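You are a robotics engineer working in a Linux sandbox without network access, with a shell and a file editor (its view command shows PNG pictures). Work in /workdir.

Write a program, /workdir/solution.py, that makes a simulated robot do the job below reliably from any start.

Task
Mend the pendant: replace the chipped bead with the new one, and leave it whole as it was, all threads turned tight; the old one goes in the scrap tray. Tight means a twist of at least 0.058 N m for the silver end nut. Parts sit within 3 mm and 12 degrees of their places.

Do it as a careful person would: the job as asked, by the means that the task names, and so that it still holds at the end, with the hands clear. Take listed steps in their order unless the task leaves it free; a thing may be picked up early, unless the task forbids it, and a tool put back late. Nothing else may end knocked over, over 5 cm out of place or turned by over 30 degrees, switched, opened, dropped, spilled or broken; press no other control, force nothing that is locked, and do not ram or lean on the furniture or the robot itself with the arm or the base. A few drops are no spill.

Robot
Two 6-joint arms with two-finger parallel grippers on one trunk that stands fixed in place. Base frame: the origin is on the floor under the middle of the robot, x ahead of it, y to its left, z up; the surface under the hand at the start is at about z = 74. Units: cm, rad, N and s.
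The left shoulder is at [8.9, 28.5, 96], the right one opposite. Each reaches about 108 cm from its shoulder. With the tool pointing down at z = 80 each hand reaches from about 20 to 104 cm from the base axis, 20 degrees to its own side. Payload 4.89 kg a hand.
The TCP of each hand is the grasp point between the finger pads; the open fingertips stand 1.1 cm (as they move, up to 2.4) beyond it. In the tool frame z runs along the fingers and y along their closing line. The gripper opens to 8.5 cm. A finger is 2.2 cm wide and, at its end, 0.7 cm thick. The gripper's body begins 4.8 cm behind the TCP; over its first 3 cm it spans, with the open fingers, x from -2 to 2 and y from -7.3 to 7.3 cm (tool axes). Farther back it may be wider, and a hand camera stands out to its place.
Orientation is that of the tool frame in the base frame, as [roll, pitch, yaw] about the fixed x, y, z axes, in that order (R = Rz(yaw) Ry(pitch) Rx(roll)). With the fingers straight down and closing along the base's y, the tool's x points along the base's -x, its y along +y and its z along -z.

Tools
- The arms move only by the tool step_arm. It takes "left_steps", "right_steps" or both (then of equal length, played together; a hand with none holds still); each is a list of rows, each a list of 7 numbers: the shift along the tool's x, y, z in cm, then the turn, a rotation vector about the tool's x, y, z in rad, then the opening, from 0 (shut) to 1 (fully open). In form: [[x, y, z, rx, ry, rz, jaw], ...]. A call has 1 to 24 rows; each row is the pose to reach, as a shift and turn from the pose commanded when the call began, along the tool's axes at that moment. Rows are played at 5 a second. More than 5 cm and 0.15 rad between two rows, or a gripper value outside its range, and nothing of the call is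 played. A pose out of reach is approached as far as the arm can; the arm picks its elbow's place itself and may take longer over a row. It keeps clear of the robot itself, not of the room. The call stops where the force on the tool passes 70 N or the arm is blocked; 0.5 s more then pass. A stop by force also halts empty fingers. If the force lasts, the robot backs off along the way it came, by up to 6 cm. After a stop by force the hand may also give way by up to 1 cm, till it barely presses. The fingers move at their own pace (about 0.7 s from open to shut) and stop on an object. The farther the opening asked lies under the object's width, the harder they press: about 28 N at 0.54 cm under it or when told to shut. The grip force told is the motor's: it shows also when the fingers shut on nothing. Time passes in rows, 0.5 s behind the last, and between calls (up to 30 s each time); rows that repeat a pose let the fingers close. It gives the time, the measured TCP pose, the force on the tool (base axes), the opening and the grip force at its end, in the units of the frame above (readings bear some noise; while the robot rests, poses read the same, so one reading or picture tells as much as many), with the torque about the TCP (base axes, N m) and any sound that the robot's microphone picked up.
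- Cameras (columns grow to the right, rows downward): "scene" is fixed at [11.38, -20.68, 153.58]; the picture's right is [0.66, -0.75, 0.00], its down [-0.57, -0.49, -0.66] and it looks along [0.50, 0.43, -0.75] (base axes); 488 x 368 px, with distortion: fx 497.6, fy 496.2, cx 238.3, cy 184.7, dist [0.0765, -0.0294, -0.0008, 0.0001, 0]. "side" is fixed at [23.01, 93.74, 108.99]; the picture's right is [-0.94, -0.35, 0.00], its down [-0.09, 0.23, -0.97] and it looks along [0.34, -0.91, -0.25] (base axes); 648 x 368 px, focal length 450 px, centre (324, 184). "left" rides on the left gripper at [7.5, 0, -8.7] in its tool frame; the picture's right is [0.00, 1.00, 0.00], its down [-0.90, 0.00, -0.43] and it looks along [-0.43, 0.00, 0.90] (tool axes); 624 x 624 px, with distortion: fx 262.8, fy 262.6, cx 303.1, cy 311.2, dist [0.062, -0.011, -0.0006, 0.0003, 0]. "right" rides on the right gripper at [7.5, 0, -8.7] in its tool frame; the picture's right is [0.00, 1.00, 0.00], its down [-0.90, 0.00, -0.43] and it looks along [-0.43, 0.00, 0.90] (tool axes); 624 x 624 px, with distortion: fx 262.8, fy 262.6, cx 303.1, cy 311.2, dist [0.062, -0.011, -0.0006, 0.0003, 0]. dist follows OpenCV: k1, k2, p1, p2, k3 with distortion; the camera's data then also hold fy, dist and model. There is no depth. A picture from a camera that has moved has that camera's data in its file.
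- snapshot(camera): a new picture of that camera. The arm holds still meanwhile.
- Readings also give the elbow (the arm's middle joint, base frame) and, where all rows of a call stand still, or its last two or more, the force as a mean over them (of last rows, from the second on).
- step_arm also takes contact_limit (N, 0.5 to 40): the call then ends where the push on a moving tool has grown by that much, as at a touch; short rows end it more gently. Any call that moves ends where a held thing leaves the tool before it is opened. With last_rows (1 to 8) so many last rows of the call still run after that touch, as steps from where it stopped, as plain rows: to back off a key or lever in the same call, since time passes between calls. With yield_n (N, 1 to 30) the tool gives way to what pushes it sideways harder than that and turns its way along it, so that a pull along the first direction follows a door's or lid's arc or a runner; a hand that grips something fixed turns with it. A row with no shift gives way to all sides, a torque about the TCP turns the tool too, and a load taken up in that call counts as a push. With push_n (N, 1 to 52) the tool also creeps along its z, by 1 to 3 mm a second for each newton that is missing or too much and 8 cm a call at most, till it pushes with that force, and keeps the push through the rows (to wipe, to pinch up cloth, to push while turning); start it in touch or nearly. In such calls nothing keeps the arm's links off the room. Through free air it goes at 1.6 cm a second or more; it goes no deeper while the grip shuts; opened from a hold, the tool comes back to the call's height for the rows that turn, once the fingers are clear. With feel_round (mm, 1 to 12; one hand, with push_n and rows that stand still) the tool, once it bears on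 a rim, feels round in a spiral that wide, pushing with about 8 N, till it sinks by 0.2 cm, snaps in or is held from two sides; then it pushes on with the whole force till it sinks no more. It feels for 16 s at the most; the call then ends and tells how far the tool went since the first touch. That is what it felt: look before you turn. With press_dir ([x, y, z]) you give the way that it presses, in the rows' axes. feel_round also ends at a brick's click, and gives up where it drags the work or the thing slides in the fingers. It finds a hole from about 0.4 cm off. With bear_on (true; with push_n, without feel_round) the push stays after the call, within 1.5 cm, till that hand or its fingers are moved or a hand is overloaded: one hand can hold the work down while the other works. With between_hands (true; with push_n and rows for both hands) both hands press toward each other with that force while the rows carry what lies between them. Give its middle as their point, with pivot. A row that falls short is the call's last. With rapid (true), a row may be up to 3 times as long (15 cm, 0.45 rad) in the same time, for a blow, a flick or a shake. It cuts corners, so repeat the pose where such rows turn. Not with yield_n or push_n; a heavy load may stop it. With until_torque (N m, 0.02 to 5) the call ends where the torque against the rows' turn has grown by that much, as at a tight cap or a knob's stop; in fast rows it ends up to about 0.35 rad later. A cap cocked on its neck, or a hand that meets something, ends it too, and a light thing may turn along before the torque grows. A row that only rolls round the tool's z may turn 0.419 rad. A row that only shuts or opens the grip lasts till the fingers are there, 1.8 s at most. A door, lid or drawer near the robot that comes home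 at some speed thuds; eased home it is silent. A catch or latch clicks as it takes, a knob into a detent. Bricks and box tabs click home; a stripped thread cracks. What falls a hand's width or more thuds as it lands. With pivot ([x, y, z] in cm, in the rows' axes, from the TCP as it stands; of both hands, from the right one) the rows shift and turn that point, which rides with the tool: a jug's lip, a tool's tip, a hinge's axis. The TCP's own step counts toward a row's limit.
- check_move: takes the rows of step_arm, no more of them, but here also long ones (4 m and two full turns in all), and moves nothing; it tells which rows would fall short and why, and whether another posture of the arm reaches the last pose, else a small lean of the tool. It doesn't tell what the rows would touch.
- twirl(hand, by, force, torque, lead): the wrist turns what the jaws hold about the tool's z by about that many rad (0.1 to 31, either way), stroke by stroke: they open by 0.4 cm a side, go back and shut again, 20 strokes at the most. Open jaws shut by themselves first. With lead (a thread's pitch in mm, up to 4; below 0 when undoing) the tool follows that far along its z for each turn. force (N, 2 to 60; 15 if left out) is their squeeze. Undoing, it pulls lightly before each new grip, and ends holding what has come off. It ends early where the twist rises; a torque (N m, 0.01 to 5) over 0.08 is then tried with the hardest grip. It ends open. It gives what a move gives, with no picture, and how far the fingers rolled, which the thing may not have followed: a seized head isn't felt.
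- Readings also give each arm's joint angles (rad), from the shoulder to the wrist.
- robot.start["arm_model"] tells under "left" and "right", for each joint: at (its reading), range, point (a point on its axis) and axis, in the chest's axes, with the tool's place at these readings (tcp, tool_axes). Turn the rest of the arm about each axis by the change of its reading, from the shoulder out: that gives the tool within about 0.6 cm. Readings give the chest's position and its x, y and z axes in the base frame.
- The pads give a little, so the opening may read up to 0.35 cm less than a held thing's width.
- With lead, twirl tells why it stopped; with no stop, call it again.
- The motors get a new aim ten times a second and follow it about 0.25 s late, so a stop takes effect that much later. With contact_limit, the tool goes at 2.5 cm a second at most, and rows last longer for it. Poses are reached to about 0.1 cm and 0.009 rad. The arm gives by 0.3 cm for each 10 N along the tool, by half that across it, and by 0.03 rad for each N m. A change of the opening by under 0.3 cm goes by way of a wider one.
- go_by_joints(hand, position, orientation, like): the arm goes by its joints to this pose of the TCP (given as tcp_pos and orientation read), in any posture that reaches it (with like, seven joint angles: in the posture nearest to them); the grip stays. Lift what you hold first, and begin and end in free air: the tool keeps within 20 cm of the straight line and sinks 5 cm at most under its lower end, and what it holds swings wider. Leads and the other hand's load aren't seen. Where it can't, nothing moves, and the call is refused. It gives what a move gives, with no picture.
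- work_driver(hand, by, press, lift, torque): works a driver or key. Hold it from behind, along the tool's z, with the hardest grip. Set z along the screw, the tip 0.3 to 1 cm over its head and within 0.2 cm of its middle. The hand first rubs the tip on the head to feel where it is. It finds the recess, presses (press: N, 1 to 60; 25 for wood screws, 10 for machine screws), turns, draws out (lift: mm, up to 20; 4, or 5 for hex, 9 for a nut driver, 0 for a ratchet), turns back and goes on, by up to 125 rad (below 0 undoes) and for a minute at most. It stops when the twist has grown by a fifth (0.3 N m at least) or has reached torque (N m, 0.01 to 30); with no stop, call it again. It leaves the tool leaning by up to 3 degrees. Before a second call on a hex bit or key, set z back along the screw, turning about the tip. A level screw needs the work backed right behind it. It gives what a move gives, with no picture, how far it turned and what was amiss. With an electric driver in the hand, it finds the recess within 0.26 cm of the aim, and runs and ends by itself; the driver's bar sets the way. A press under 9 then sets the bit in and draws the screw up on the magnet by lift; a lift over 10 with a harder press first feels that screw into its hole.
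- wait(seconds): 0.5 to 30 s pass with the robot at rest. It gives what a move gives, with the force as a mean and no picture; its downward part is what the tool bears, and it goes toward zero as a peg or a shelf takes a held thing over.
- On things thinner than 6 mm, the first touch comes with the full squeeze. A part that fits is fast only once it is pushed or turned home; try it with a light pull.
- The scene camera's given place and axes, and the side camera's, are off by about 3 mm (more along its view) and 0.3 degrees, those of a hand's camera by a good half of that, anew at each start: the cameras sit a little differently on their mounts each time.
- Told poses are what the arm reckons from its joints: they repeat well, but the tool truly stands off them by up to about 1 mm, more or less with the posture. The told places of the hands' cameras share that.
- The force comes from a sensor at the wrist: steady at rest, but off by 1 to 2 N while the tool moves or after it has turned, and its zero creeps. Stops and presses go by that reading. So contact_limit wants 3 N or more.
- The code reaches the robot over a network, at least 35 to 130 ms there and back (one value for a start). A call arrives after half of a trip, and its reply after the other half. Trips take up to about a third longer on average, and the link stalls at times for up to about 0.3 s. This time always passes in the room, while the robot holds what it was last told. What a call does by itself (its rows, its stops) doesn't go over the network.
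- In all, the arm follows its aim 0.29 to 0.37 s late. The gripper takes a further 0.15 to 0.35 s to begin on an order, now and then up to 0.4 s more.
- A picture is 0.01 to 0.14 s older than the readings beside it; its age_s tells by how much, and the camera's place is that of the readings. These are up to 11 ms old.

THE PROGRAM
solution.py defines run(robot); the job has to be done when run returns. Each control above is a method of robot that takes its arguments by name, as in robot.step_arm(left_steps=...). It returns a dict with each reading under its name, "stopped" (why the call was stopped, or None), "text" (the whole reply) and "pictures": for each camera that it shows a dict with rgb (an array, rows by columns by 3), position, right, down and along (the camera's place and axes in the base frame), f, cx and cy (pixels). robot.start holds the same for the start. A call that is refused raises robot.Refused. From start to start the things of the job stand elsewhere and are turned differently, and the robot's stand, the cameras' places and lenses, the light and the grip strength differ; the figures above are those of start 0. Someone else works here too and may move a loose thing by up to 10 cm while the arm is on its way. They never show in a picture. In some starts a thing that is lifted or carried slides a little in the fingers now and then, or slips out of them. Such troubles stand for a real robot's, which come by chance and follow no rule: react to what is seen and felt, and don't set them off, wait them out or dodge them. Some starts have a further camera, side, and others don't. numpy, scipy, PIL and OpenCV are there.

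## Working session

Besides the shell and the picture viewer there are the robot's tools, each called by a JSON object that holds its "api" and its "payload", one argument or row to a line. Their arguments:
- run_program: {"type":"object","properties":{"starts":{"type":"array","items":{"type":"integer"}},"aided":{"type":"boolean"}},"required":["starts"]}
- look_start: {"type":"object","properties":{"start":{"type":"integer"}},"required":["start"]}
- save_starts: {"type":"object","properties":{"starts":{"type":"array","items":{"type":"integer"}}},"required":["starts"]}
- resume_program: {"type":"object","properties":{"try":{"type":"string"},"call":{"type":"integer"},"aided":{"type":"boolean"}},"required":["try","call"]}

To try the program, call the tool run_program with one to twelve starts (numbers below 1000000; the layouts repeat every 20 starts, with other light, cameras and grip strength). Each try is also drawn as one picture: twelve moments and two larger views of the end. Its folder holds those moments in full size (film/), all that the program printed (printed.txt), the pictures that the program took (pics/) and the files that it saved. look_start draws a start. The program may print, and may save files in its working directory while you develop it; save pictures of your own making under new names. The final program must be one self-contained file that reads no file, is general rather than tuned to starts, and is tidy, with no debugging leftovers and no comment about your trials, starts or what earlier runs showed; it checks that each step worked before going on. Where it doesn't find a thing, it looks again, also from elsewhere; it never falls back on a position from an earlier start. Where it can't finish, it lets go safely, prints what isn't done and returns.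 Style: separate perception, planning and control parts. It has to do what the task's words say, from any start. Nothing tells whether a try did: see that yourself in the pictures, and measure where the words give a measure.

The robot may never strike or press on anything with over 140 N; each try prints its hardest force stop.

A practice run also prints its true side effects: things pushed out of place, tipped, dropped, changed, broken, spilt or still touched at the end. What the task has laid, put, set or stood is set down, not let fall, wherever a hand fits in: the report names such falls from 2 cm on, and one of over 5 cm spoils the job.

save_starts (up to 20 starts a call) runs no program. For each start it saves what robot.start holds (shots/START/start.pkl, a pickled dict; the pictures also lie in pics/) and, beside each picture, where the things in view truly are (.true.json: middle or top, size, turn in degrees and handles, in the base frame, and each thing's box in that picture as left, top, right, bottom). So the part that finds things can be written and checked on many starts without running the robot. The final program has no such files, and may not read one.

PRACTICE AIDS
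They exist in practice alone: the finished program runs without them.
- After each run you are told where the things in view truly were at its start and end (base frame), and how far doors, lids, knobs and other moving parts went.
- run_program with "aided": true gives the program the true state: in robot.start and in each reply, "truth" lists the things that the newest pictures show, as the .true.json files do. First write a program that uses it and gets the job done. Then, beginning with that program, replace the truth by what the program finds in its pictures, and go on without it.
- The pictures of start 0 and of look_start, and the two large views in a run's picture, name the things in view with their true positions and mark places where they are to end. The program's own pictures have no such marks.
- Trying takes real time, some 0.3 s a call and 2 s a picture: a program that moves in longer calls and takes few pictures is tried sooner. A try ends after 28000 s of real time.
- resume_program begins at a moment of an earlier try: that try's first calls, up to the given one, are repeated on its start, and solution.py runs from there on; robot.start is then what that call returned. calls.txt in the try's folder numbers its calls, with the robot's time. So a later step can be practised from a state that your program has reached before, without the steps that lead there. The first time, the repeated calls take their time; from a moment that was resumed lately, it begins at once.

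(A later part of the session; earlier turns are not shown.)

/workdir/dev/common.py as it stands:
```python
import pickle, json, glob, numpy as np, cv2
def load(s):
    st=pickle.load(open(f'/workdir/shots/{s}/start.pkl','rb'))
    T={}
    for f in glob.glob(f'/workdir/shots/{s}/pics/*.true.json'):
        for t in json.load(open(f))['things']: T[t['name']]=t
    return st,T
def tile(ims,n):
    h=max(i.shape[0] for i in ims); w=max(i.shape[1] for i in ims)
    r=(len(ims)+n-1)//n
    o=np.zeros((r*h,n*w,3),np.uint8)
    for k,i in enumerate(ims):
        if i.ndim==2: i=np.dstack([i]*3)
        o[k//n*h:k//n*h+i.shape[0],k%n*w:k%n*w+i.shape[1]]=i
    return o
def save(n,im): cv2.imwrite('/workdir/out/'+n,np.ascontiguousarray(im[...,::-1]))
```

View /workdir/out/scenes_a.png

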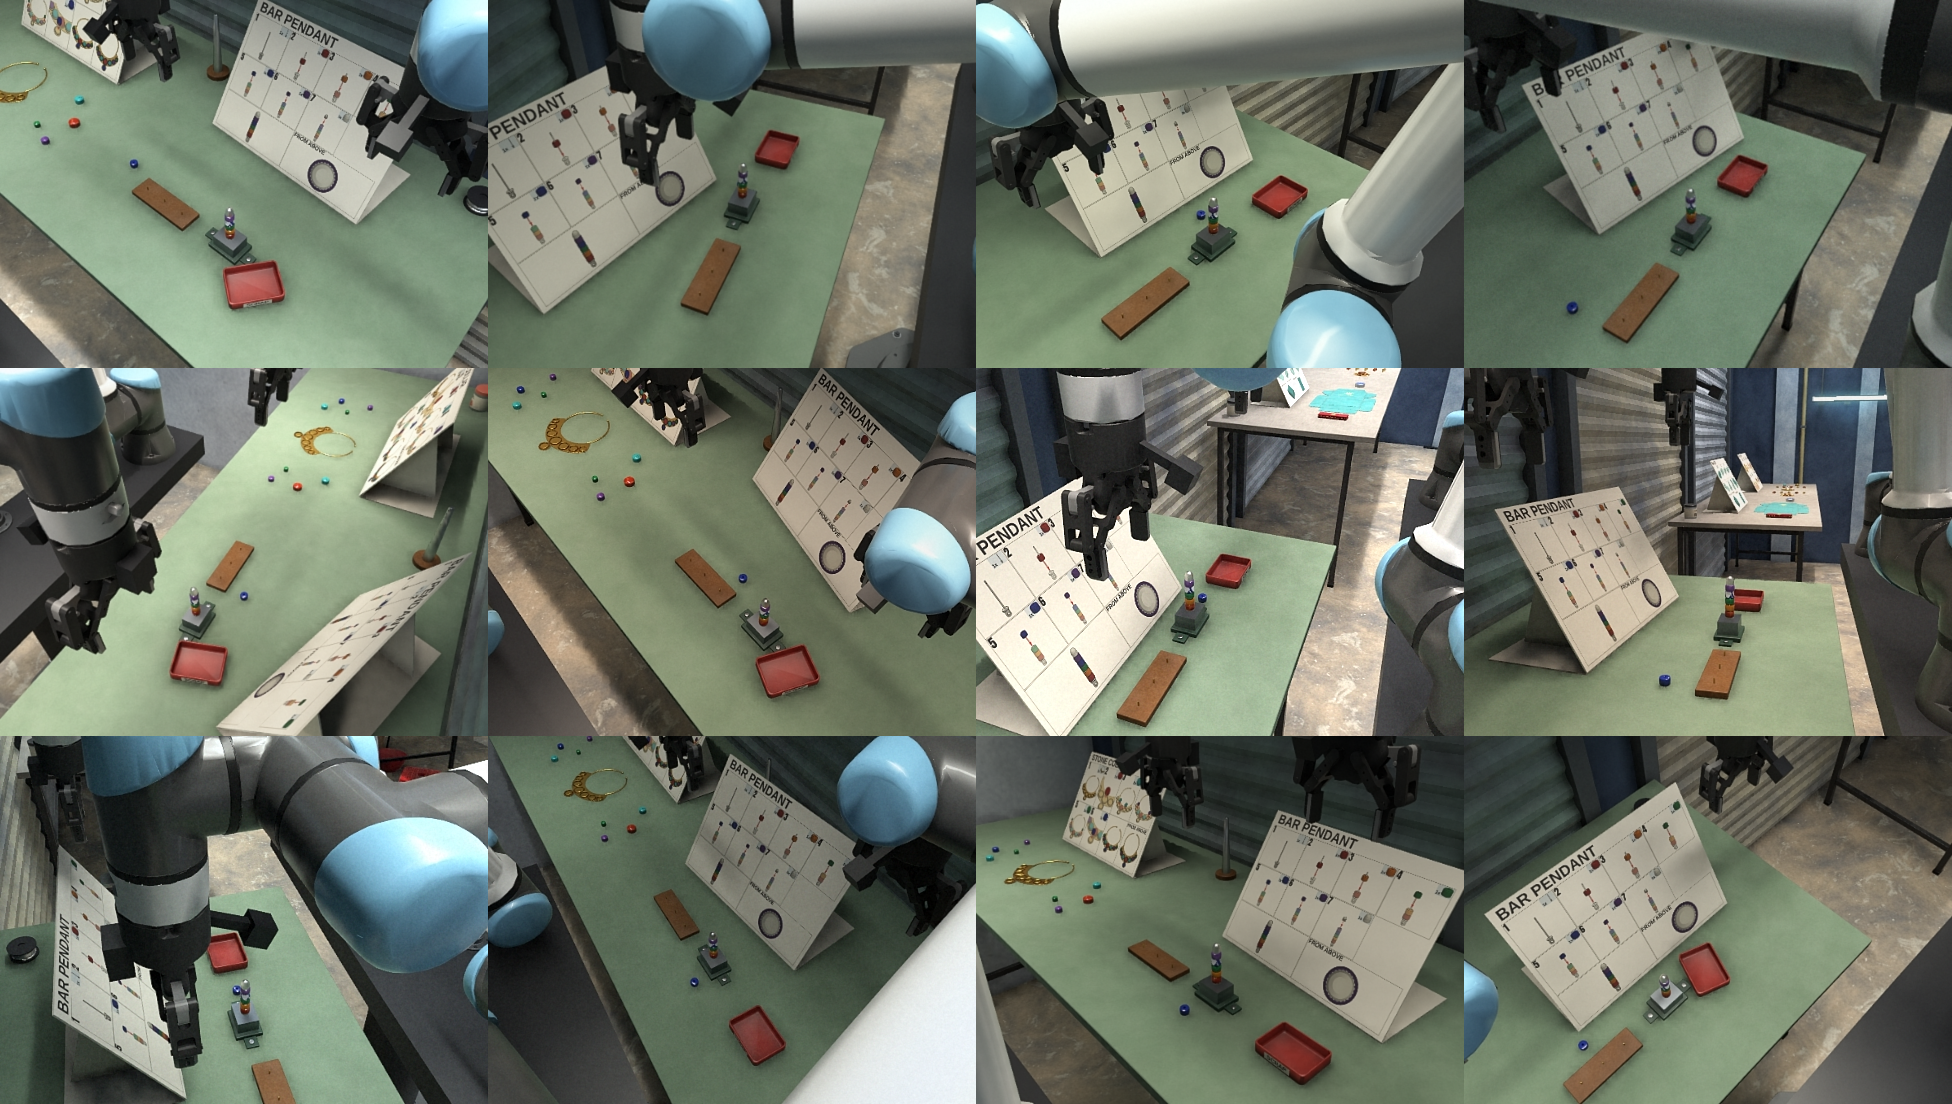

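View /workdir/out/scenes_b.png

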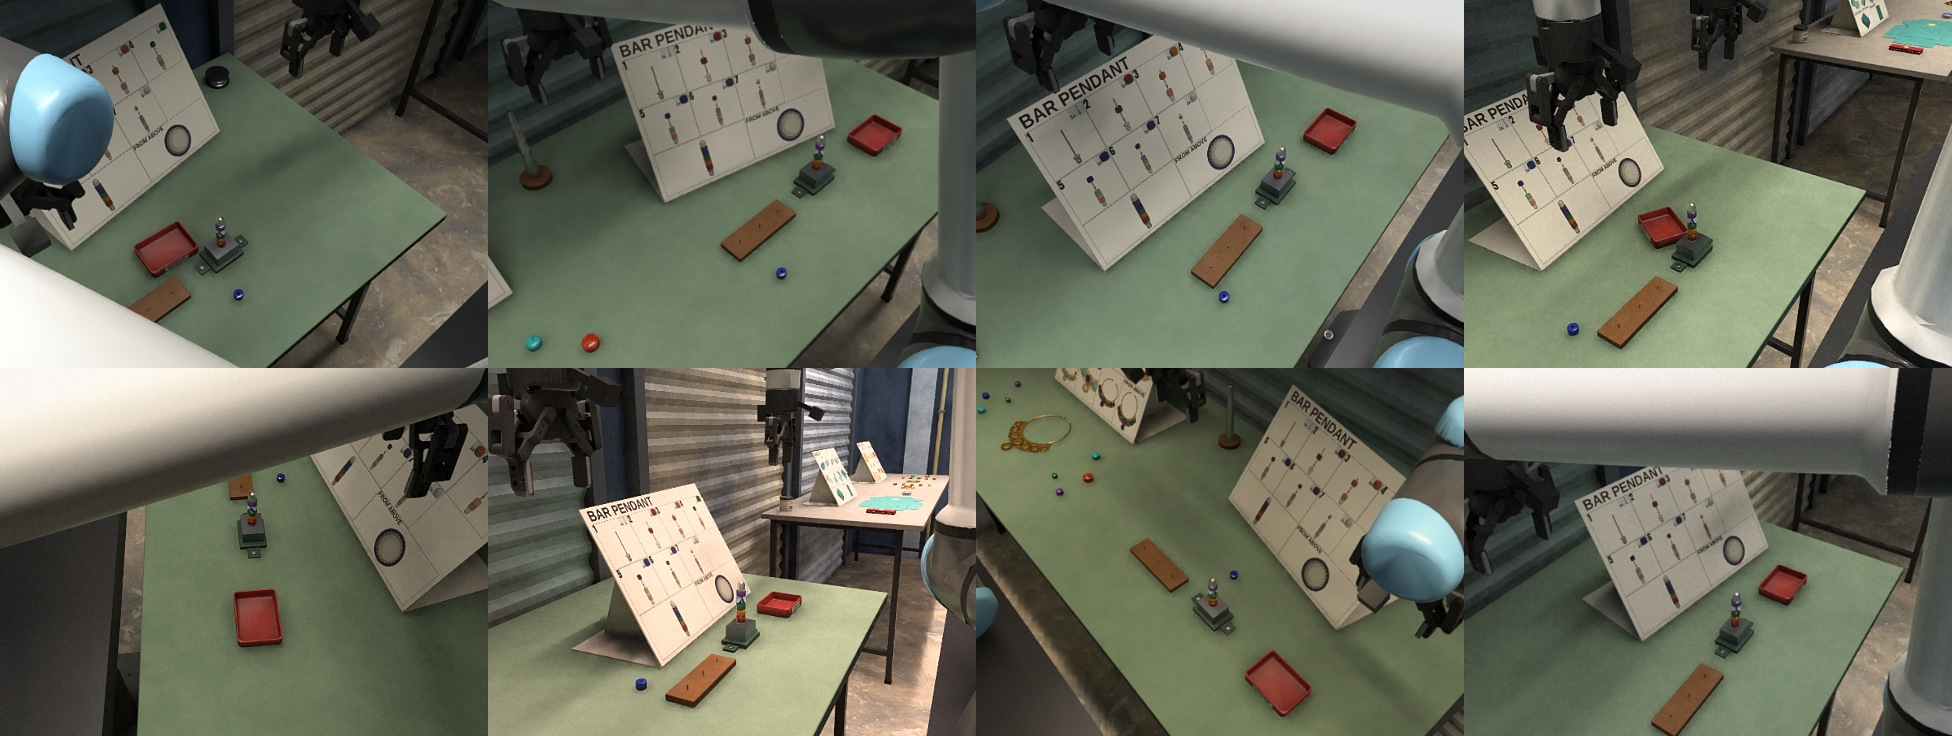

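View /workdir/out/left_a.png

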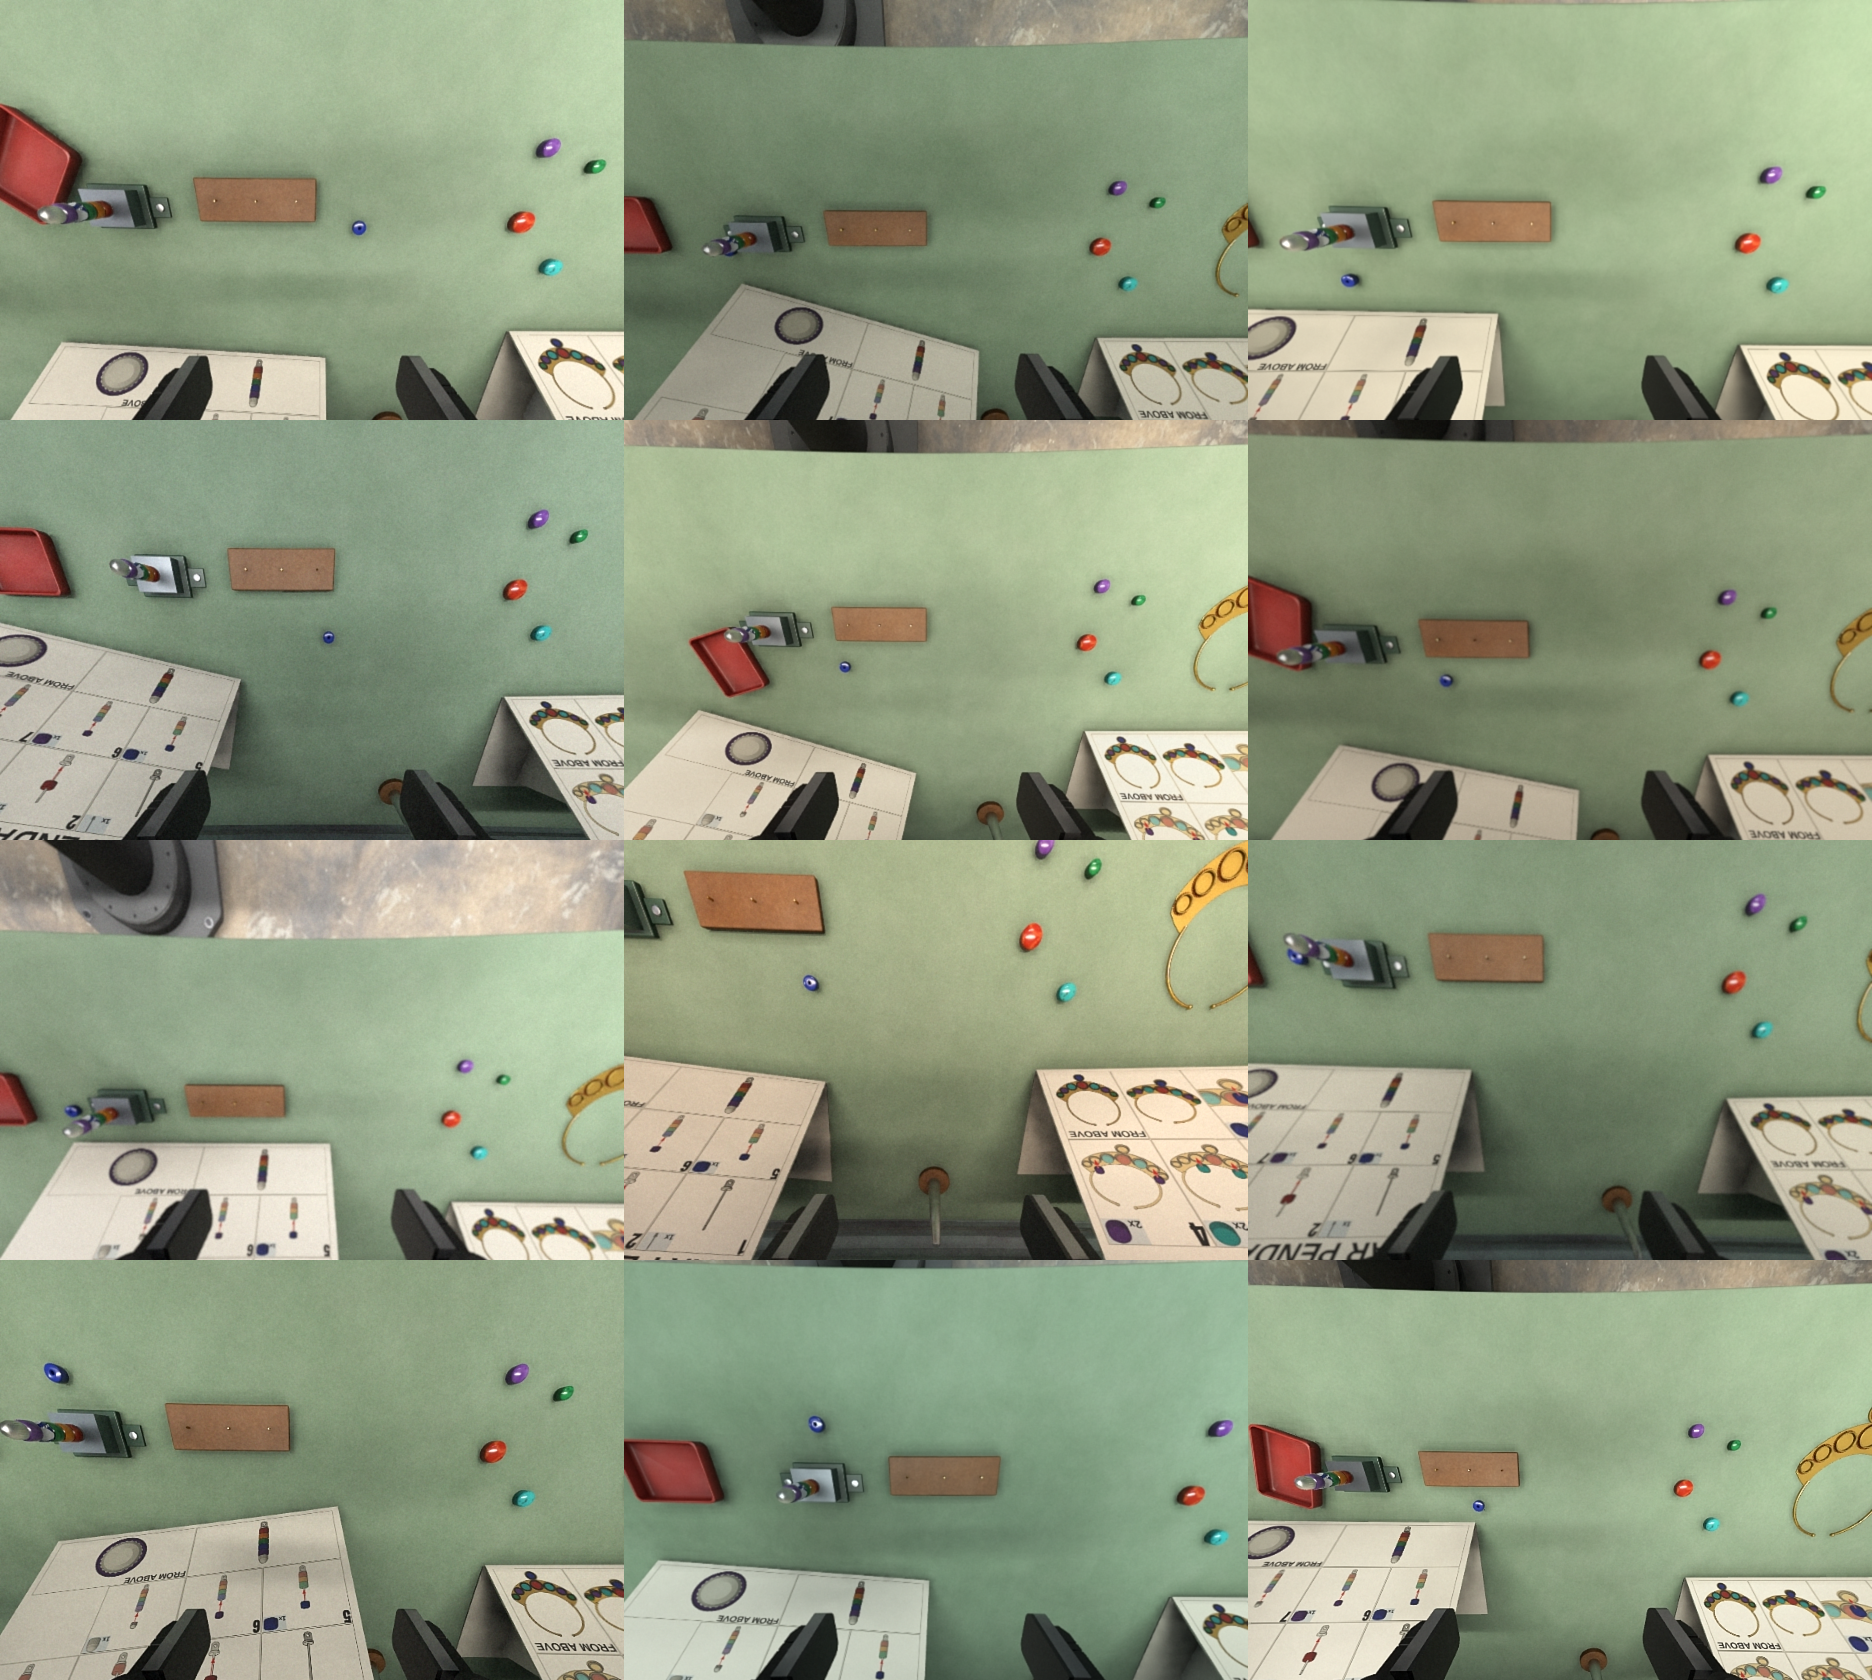

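```bash
cd /workdir; cat > dev/lib0.py <<'E'
import numpy as np, cv2, pickle
from scipy.spatial.transform import Rotation as Rot
DOWN=np.diag([-1.,1.,-1.])
def Rz(a): return Rot.from_rotvec([0,0,a]).as_matrix()
def Ry(a): return Rot.from_rotvec([0,a,0]).as_matrix()
def Rx(a): return Rot.from_rotvec([a,0,0]).as_matrix()
class Arm:
    def __init__(s,robot,side):
        s.r=robot; s.side=side; s.last=robot.start; s.sync(); s.jaw=min(1,s.last[side+'_opening']/8.5)
    def meas(s):
        return np.array(s.last[s.side+'_tcp_pos'],float),Rot.from_euler('xyz',s.last[s.side+'_orientation']).as_matrix()
    def sync(s): s.p,s.R=s.meas()
    def show(s,tag=''):
        l=s.last;d=s.side
        extra=[x for x in l['text'].split('\n') if not x.startswith(('left_','right_','chest','time'))]
        print(tag,'t',l['time'],'p',l[d+'_tcp_pos'],'cmd',np.round(s.p,2),'o',l[d+'_orientation'],'F',l[d+'_force'],'T',l[d+'_ft_torque'],'op',l[d+'_opening'],l[d+'_finger_force'],'|',l['stopped'],extra)
    def rows(s,rows,**k):
        s.last=s.r.step_arm(**{s.side+'_steps':[[float(x) for x in r] for r in rows]},**k); return s.last
    def go(s,p=None,R=None,jaw=None,step=3.,hold=0,tag='go',**k):
        p=s.p if p is None else np.array(p,float); R=s.R if R is None else R
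        if jaw is not None: s.jaw=jaw
        while True:
            d=s.R.T@(p-s.p); w=Rot.from_matrix(s.R.T@R).as_rotvec()
            n=max(1,int(np.ceil(max(np.linalg.norm(d)/step,np.linalg.norm(w)/.12)-1e-6)))
            m=min(n,24-hold)
            rows=[[*(d*i/n),*(w*i/n),s.jaw] for i in range(1,m+1)]
            rows+= [rows[-1]]*hold
            s.rows(rows,**k)
            s.p=s.p+s.R@d*m/n; s.R=s.R@Rot.from_rotvec(w*m/n).as_matrix()
            if s.last['stopped']:
                s.show(tag); s.sync(); return s.last
            if m==n: break
        s.show(tag); return s.last
    def snap(s,name=None,cam=None):
        r=s.r.snapshot(camera=cam or s.side)
        if name: pickle.dump(r,open(name+'.pkl','wb'))
        return r
def truth(r): 
    t=r['truth']
    if isinstance(t,dict): t=t.get('things',t)
    return {x['name']:x for x in t}
E
cat dev/lib0.py > solution.py; cat >> solution.py <<'E'
def run(robot):
    print(robot.start['truth'])
    print([a for a in dir(robot) if not a.startswith('_')])
    L=Arm(robot,'left')
    L.go([55,21,104],Ry(-0.55)@DOWN); print(L.last['text'],L.last.keys(),L.last['pictures'].keys())
    r=L.snap('leaf'); print(r['text'],r.keys())
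    L.go([51,16,95],DOWN); L.snap('a')
    L.go([51,16,89],DOWN); L.snap('b')
    L.go([51,16,86.5],DOWN); L.snap('c')
    L.go(jaw=.35,hold=4); L.snap('d')
    L.go([51,16,92],DOWN,jaw=1)
    L.go([48,16,86],Ry(-0.7)@DOWN); L.snap('e')
    L.go([51,16,83],Ry(-0.7)@DOWN); L.snap('f')
    L.go([48,16,90],Ry(-0.7)@DOWN);
    L.go([50,33,92],DOWN)
    L.go([50,33,80],DOWN); L.snap('g')
    L.go([50,33,78],Ry(-0.6)@DOWN); L.snap('h')
    L.go([50,33,84],DOWN)
    L.go([53.3,46.3,84],DOWN)
    L.go([53.3,46.3,77],DOWN); L.snap('i')
    L.go([60.8,46.3,77],DOWN); L.snap('j')
    L.go([53.3,46.3,95],DOWN)
E
```

```text
(no output)
```

{"api": "run_program", "payload": {
  "starts": [0],
  "aided": true
}}

```text
start 0: the program ran to its end; ended at 31 s after 28 calls; force stops 0; side effects: none; picture: runs/002_start0/film.png
truly, at the start (base frame, cm): red bead middle [51.0, 16.0, 78.5], turned -90.0 degrees; orange bead middle [51.0, 16.0, 79.8], turned -90.0 degrees; green bead middle [51.0, 16.0, 81.1], turned -90.0 degrees; new bead middle [53.3, 46.3, 74.6], turned -14.0 degrees; purple bead middle [51.0, 16.0, 83.7], turned -90.0 degrees; silver end nut middle [51.0, 16.0, 85.2], turned -90.0 degrees; chipped bead middle [51.0, 16.0, 82.4], turned -90.0 degrees; barp scrap top [47.2, 7.1, 74.4], turned -38.0 degrees; bead board middle [50.0, 33.0, 75.0], turned -90.0 degrees; pendant bar middle [51.0, 16.0, 80.5], turned -90.0 degrees; leaflet middle [82.4, 20.9, 87.3], turned -94.0 degrees; red carnelian stone middle [53.0, 67.0, 74.8], turned -90.0 degrees; scrap tray middle [47.2, 7.1, 75.1], turned -38.0 degrees; purple amethyst stone middle [45.0, 67.0, 74.7], turned -90.0 degrees; teal turquoise stone middle [59.0, 73.0, 74.7], turned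 -90.0 degrees
truly, at the end (base frame, cm): red bead middle [51.0, 16.0, 78.5], turned -90.0 degrees; orange bead middle [51.0, 16.0, 79.8], turned -90.0 degrees; green bead middle [51.0, 16.0, 81.1], turned -90.0 degrees; new bead middle [53.3, 46.3, 74.6], turned -14.0 degrees; purple bead middle [51.0, 16.0, 83.7], turned -90.0 degrees; silver end nut middle [51.0, 16.0, 85.2], turned -90.0 degrees; chipped bead middle [51.0, 16.0, 82.4], turned -90.0 degrees; barp scrap top [47.2, 7.1, 74.4], turned -38.0 degrees; bead board middle [50.0, 33.0, 75.0], turned -90.0 degrees; red carnelian stone middle [53.0, 67.0, 74.8], turned -90.0 degrees; purple amethyst stone middle [45.0, 67.0, 74.7], turned -90.0 degrees; teal turquoise stone middle [59.0, 73.0, 74.7], turned -90.0 degrees; green malachite stone middle [47.0, 73.0, 74.6], turned -90.0 degrees; leaflet middle [82.4, 20.9, 87.3], turned -94.0 degrees; scrap tray middle [47.2, 7.1, 75.1], turned -38.0 degrees; ring mandrel middle [90.0, 55.0, 82.6], turned -90.0 degrees
 joints allow a turn about the tool's z of: [3.316, -2.793]"]
go t 11.4 p [50.94, 16.0, 92.02] cmd [51. 16. 92.] o [-3.141, 0.002, -3.14] F [-0.4, 0.0, 0.6] T [0.01, -0.05, -0.01] op 8.48 0.0 | None ["left joints allow a turn about the tool's z of: [3.316, -2.793]"]
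go t 13.4 p [47.99, 15.98, 86.02] cmd [48. 16. 86.] o [-3.142, 0.698, -3.14] F [1.1, 0.3, 1.8] T [-0.06, 0.26, -0.02] op 8.48 0.0 | None ["left joints allow a turn about the tool's z of: [3.316, -2.618]"]
go t 14.8 p [51.02, 16.01, 82.99] cmd [51. 16. 83.] o [-3.142, 0.698, -3.14] F [0.6, 0.5, 1.5] T [-0.07, 0.2, -0.03] op 8.48 0.0 | None ["left joints allow a turn about the tool's z of: [3.316, -2.618]"]
go t 16.3 p [47.93, 16.01, 90.02] cmd [48. 16. 90.] o [-3.141, 0.7, -3.14] F [1.2, -0.1, 1.2] T [-0.01, 0.23, 0.01] op 8.48 0.2 | None ["left joints allow a turn about the tool's z of: [3.316, -2.618]"]
go t 18.3 p [49.9, 32.99, 92.05] cmd [50. 33. 92.] o [-3.134, 0.0, 3.138] F [-0.3, 0.0, 1.0] T [0.0, -0.06, 0.0] op 8.48 0.1 | None ["left joints allow a turn about the tool's z of: [2.967, -3.142]"]
go t 19.9 p [49.94, 33.0, 80.02] cmd [50. 33. 80.] o [-3.138, -0.002, 3.138] F [0.0, -0.1, 0.9] T [0.0, -0.01, 0.01] op 8.48 0.2 | None ["left joints allow a turn about the tool's z of: [2.967, -3.142]"]
go t 21.9 p [50.02, 32.99, 78.0] cmd [50. 33. 78.] o [3.14, 0.593, 3.138] F [0.9, 0.2, 1.2] T [-0.05, 0.2, -0.01] op 8.48 0.0 | None ["left joints allow a turn about the tool's z of: [2.793, -3.142]"]
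go t 23.8 p [50.02, 33.02, 84.06] cmd [50. 33. 84.] o [3.14, 0.004, 3.14] F [0.3, -0.2, 0.9] T [0.02, 0.05, 0.01] op 8.48 0.0 | None ["left joints allow a turn about the tool's z of: [2.967, -3.142]"]
go t 25.5 p [53.3, 46.35, 83.96] cmd [53.3 46.3 84. ] o [3.141, 0.002, 3.14] F [0.3, -1.0, 0.8] T [0.13, 0.04, -0.01] op 8.48 0.0 | None ["left joints allow a turn about the tool's z of: [2.618, -3.316]"]
go t 26.9 p [53.33, 46.29, 77.01] cmd [53.3 46.3 77. ] o [3.14, 0.002, 3.14] F [0.0, -0.2, 0.7] T [0.01, 0.0, 0.0] op 8.48 0.1 | None ["left joints allow a turn about the tool's z of: [2.618, -3.316]"]
go t 28.4 p [60.75, 46.31, 77.05] cmd [60.8 46.3 77. ] o [3.14, 0.0, 3.14] F [-0.1, -0.1, 0.7] T [0.01, -0.03, 0.0] op 8.48 0.1 | None ["left joints allow a turn about the tool's z of: [2.618, -3.316]"]
go t 30.8 p [53.26, 46.35, 95.06] cmd [53.3 46.3 95. ] o [3.14, 0.005, 3.14] F [0.2, -0.4, 0.6] T [0.07, 0.04, -0.01] op 8.48 0.1 | None ["left joints allow a turn about the tool's z of: [2.618, -3.316]"]
```

```bash
cd /workdir; ls runs/002_start0 runs/002_start0/*/; cut -c1-400 runs/002_start0/printed.txt | head -50; head runs/002_start0/calls.txt; cd dev; cat > t3.py <<'E'
from common import *
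g=lambda n:pickle.load(open(f'/workdir/runs/002_start0/{n}.pkl','rb'))['pictures']['left']['rgb']
save('a.png',tile([g(n) for n in 'abcdefghi'],3))
save('b.png',cv2.resize(g('leaf')[::-1,::-1],None,fx=2,fy=2,interpolation=cv2.INTER_CUBIC))
E
python3 t3.py
```

```text
runs/002_start0:
a.pkl
b.pkl
c.pkl
calls.txt
d.pkl
e.pkl
f.pkl
film
film.png
g.pkl
h.pkl
i.pkl
j.pkl
leaf.pkl
pics
printed.txt
solution.py

runs/002_start0/film/:
00_0s.png
01_5s.png
02_5s.png
03_11s.png
04_11s.png
05_18s.png
06_18s.png
07_24s.png
08_24s.png
09_31s.png
10_31s.png
11_31s.png

runs/002_start0/pics/:
000_left.json
000_left.png
000_right.json
000_right.png
000_scene.json
000_scene.png
000_side.json
000_side.png
002_left.json
002_left.png
004_left.json
004_left.png
007_left.json
007_left.png
009_left.json
009_left.png
011_left.json
011_left.png
015_left.json
015_left.png
017_left.json
017_left.png
022_left.json
022_left.png
024_left.json
024_left.png
029_left.json
029_left.png
031_left.json
031_left.png
[{'name': 'red bead', 'centre': [51.0, 16.0, 78.5], 'size': [1.8, 1.7, 1.3], 'yaw': -90.0, 'tilt': 0, 'foot_top_z': [77.9, 79.2]}, {'name': 'orange bead', 'centre': [51.0, 16.0, 79.8], 'size': [1.8, 1.7, 1.3], 'yaw': -90.0, 'tilt': 0, 'foot_top_z': [79.2, 80.5]}, {'name': 'green bead', 'centre': [51.0, 16.0, 81.1], 'size': [1.8, 1.7, 1.3], 'yaw': -90.0, 'tilt': 0, 'foot_top_z': [80.5, 81.8]}, {'na
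['Refused', 'start']
go t 1.9 p [54.96, 20.99, 104.05] cmd [ 55.  21. 104.] o [3.138, 0.552, 3.14] F [0.8, 0.8, 1.4] T [-0.11, 0.22, -0.07] op 8.53 0.0 | None ["left joints allow a turn about the tool's z of: [3.142, -2.793]"]
time: 1.9
left_tcp_pos: [54.96, 20.99, 104.05]
left_orientation: [3.138, 0.552, 3.14]
left_force: [0.8, 0.8, 1.4]
left_ft_torque: [-0.11, 0.22, -0.07]
left_opening: 8.53
left_finger_force: 0.0
left_joint angles: [0.201, -0.075, 0.0, 2.149, 2.616, 1.677, 0.171]
left_elbow: [2.71, 41.9, 138.39]
right_tcp_pos: [55.27, -9.2, 110.68]
right_orientation: [-3.141, 0.0, -3.14]
right_force: [-0.1, -0.1, 0.0]
right_ft_torque: [0.0, 0.0, 0.01]
right_opening: 8.53
right_finger_force: 0.0
right_joint angles: [0.36, 0.202, 0.0, 1.438, 1.641, 1.571, 0.358]
right_elbow: [13.77, -38.29, 137.59]
left joints allow a turn about the tool's z of: [3.142, -2.793]
chest position: [0.0, -0.01, 96.0]
chest axes: [[1.0, 0.0, 0.0], [0.0, 1.0, 0.0], [0.0, 0.0, 1.0]] dict_keys(['stopped', 'text', 'time', 'left_tcp_pos', 'left_orientation', 'left_force', 'left_ft_torque', 'left_opening', 'left_finger_force', 'left_joint angles', 'left_elbow', 'right_tcp_pos', 'right_orientation', 'right_force', 'right_ft_torque', 'right_opening', 'right_finger_force', 'right_joint angles', 'right_elbow', "left join
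taken dict_keys(['stopped', 'text', 'taken', 'truth', 'pictures'])
go t 4.0 p [50.94, 16.02, 94.96] cmd [51. 16. 95.] o [-3.141, -0.002, -3.14] F [0.2, 0.1, 0.6] T [-0.02, 0.02, -0.01] op 8.53 0.0 | None ["left joints allow a turn about the tool's z of: [3.316, -2.793]"]
go t 5.3 p [50.95, 16.05, 89.02] cmd [51. 16. 89.] o [-3.14, -0.002, -3.14] F [0.6, 0.1, 0.9] T [-0.01, 0.09, 0.01] op 8.53 0.0 | None ["left joints allow a turn about the tool's z of: [3.316, -2.793]"]
go t 6.4 p [50.99, 16.0, 86.54] cmd [51.  16.  86.5] o [-3.138, 0.0, -3.14] F [0.7, 0.1, 0.9] T [-0.02, 0.1, 0.01] op 8.53 0.1 | None ["left joints allow a turn about the tool's z of: [3.316, -2.793]"]
go t 9.3 p [50.98, 16.02, 86.47] cmd [51.  16.  86.5] o [-3.138, 0.0, -3.14] F [0.2, -0.4, 1.1] T [0.04, 0.02, 0.0] op 2.95 0.0 | None ["left joints allow a turn about the tool's z of: [3.316, -2.793]"]
go t 11.4 p [50.94, 16.0, 92.02] cmd [51. 16. 92.] o [-3.141, 0.002, -3.14] F [-0.4, 0.0, 0.6] T [0.01, -0.05, -0.01] op 8.48 0.0 | None ["left joints allow a turn about the tool's z of: [3.316, -2.793]"]
go t 13.4 p [47.99, 15.98, 86.02] cmd [48. 16. 86.] o [-3.142, 0.698, -3.14] F [1.1, 0.3, 1.8] T [-0.06, 0.26, -0.02] op 8.48 0.0 | None ["left joints allow a turn about the tool's z of: [3.316, -2.618]"]
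go t 14.8 p [51.02, 16.01, 82.99] cmd [51. 16. 83.] o [-3.142, 0.698, -3.14] F [0.6, 0.5, 1.5] T [-0.07, 0.2, -0.03] op 8.48 0.0 | None ["left joints allow a turn about the tool's z of: [3.316, -2.618]"]
go t 16.3 p [47.93, 16.01, 90.02] cmd [48. 16. 90.] o [-3.141, 0.7, -3.14] F [1.2, -0.1, 1.2] T [-0.01, 0.23, 0.01] op 8.48 0.2 | None ["left joints allow a turn about the tool's z of: [3.316, -2.618]"]
go t 18.3 p [49.9, 32.99, 92.05] cmd [50. 33. 92.] o [-3.134, 0.0, 3.138] F [-0.3, 0.0, 1.0] T [0.0, -0.06, 0.0] op 8.48 0.1 | None ["left joints allow a turn about the tool's z of: [2.967, -3.142]"]
go t 19.9 p [49.94, 33.0, 80.02] cmd [50. 33. 80.] o [-3.138, -0.002, 3.138] F [0.0, -0.1, 0.9] T [0.0, -0.01, 0.01] op 8.48 0.2 | None ["left joints allow a turn about the tool's z of: [2.967, -3.142]"]
go t 21.9 p [50.02, 32.99, 78.0] cmd [50. 33. 78.] o [3.14, 0.593, 3.138] F [0.9, 0.2, 1.2] T [-0.05, 0.2, -0.01] op 8.48 0.0 | None ["left joints allow a turn about the tool's z of: [2.793, -3.142]"]
go t 23.8 p [50.02, 33.02, 84.06] cmd [50. 33. 84.] o [3.14, 0.004, 3.14] F [0.3, -0.2, 0.9] T [0.02, 0.05, 0.01] op 8.48 0.0 | None ["left joints allow a turn about the tool's z of: [2.967, -3.142]"]
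go t 25.5 p [53.3, 46.35, 83.96] cmd [53.3 46.3 84. ] o [3.141, 0.002, 3.14] F [0.3, -1.0, 0.8] T [0.13, 0.04, -0.01] op 8.48 0.0 | None ["left joints allow a turn about the tool's z of: [2.618, -3.316]"]
go t 26.9 p [53.33, 46.29, 77.01] cmd [53.3 46.3 77. ] o [3.14, 0.002, 3.14] F [0.0, -0.2, 0.7] T [0.01, 0.0, 0.0] op 8.48 0.1 | None ["left joints allow a turn about the tool's z of: [2.618, -3.316]"]
go t 28.4 p [60.75, 46.31, 77.05] cmd [60.8 46.3 77. ] o [3.14, 0.0, 3.14] F [-0.1, -0.1, 0.7] T [0.01, -0.03, 0.0] op 8.48 0.1 | None ["left joints allow a turn about the tool's z of: [2.618, -3.316]"]
go t 30.8 p [53.26, 46.35, 95.06] cmd [53.3 46.3 95. ] o [3.14, 0.005, 3.14] F [0.2, -0.4, 0.6] T [0.07, 0.04, -0.01] op 8.48 0.1 | None ["left joints allow a turn about the tool's z of: [2.618, -3.316]"]
1 1.9 s step_arm
2 2.1 s snapshot
3 4.0 s step_arm
4 4.1 s snapshot
5 5.3 s step_arm
6 5.4 s snapshot
7 6.4 s step_arm
8 6.5 s snapshot
9 9.3 s step_arm
10 9.6 s snapshot
```

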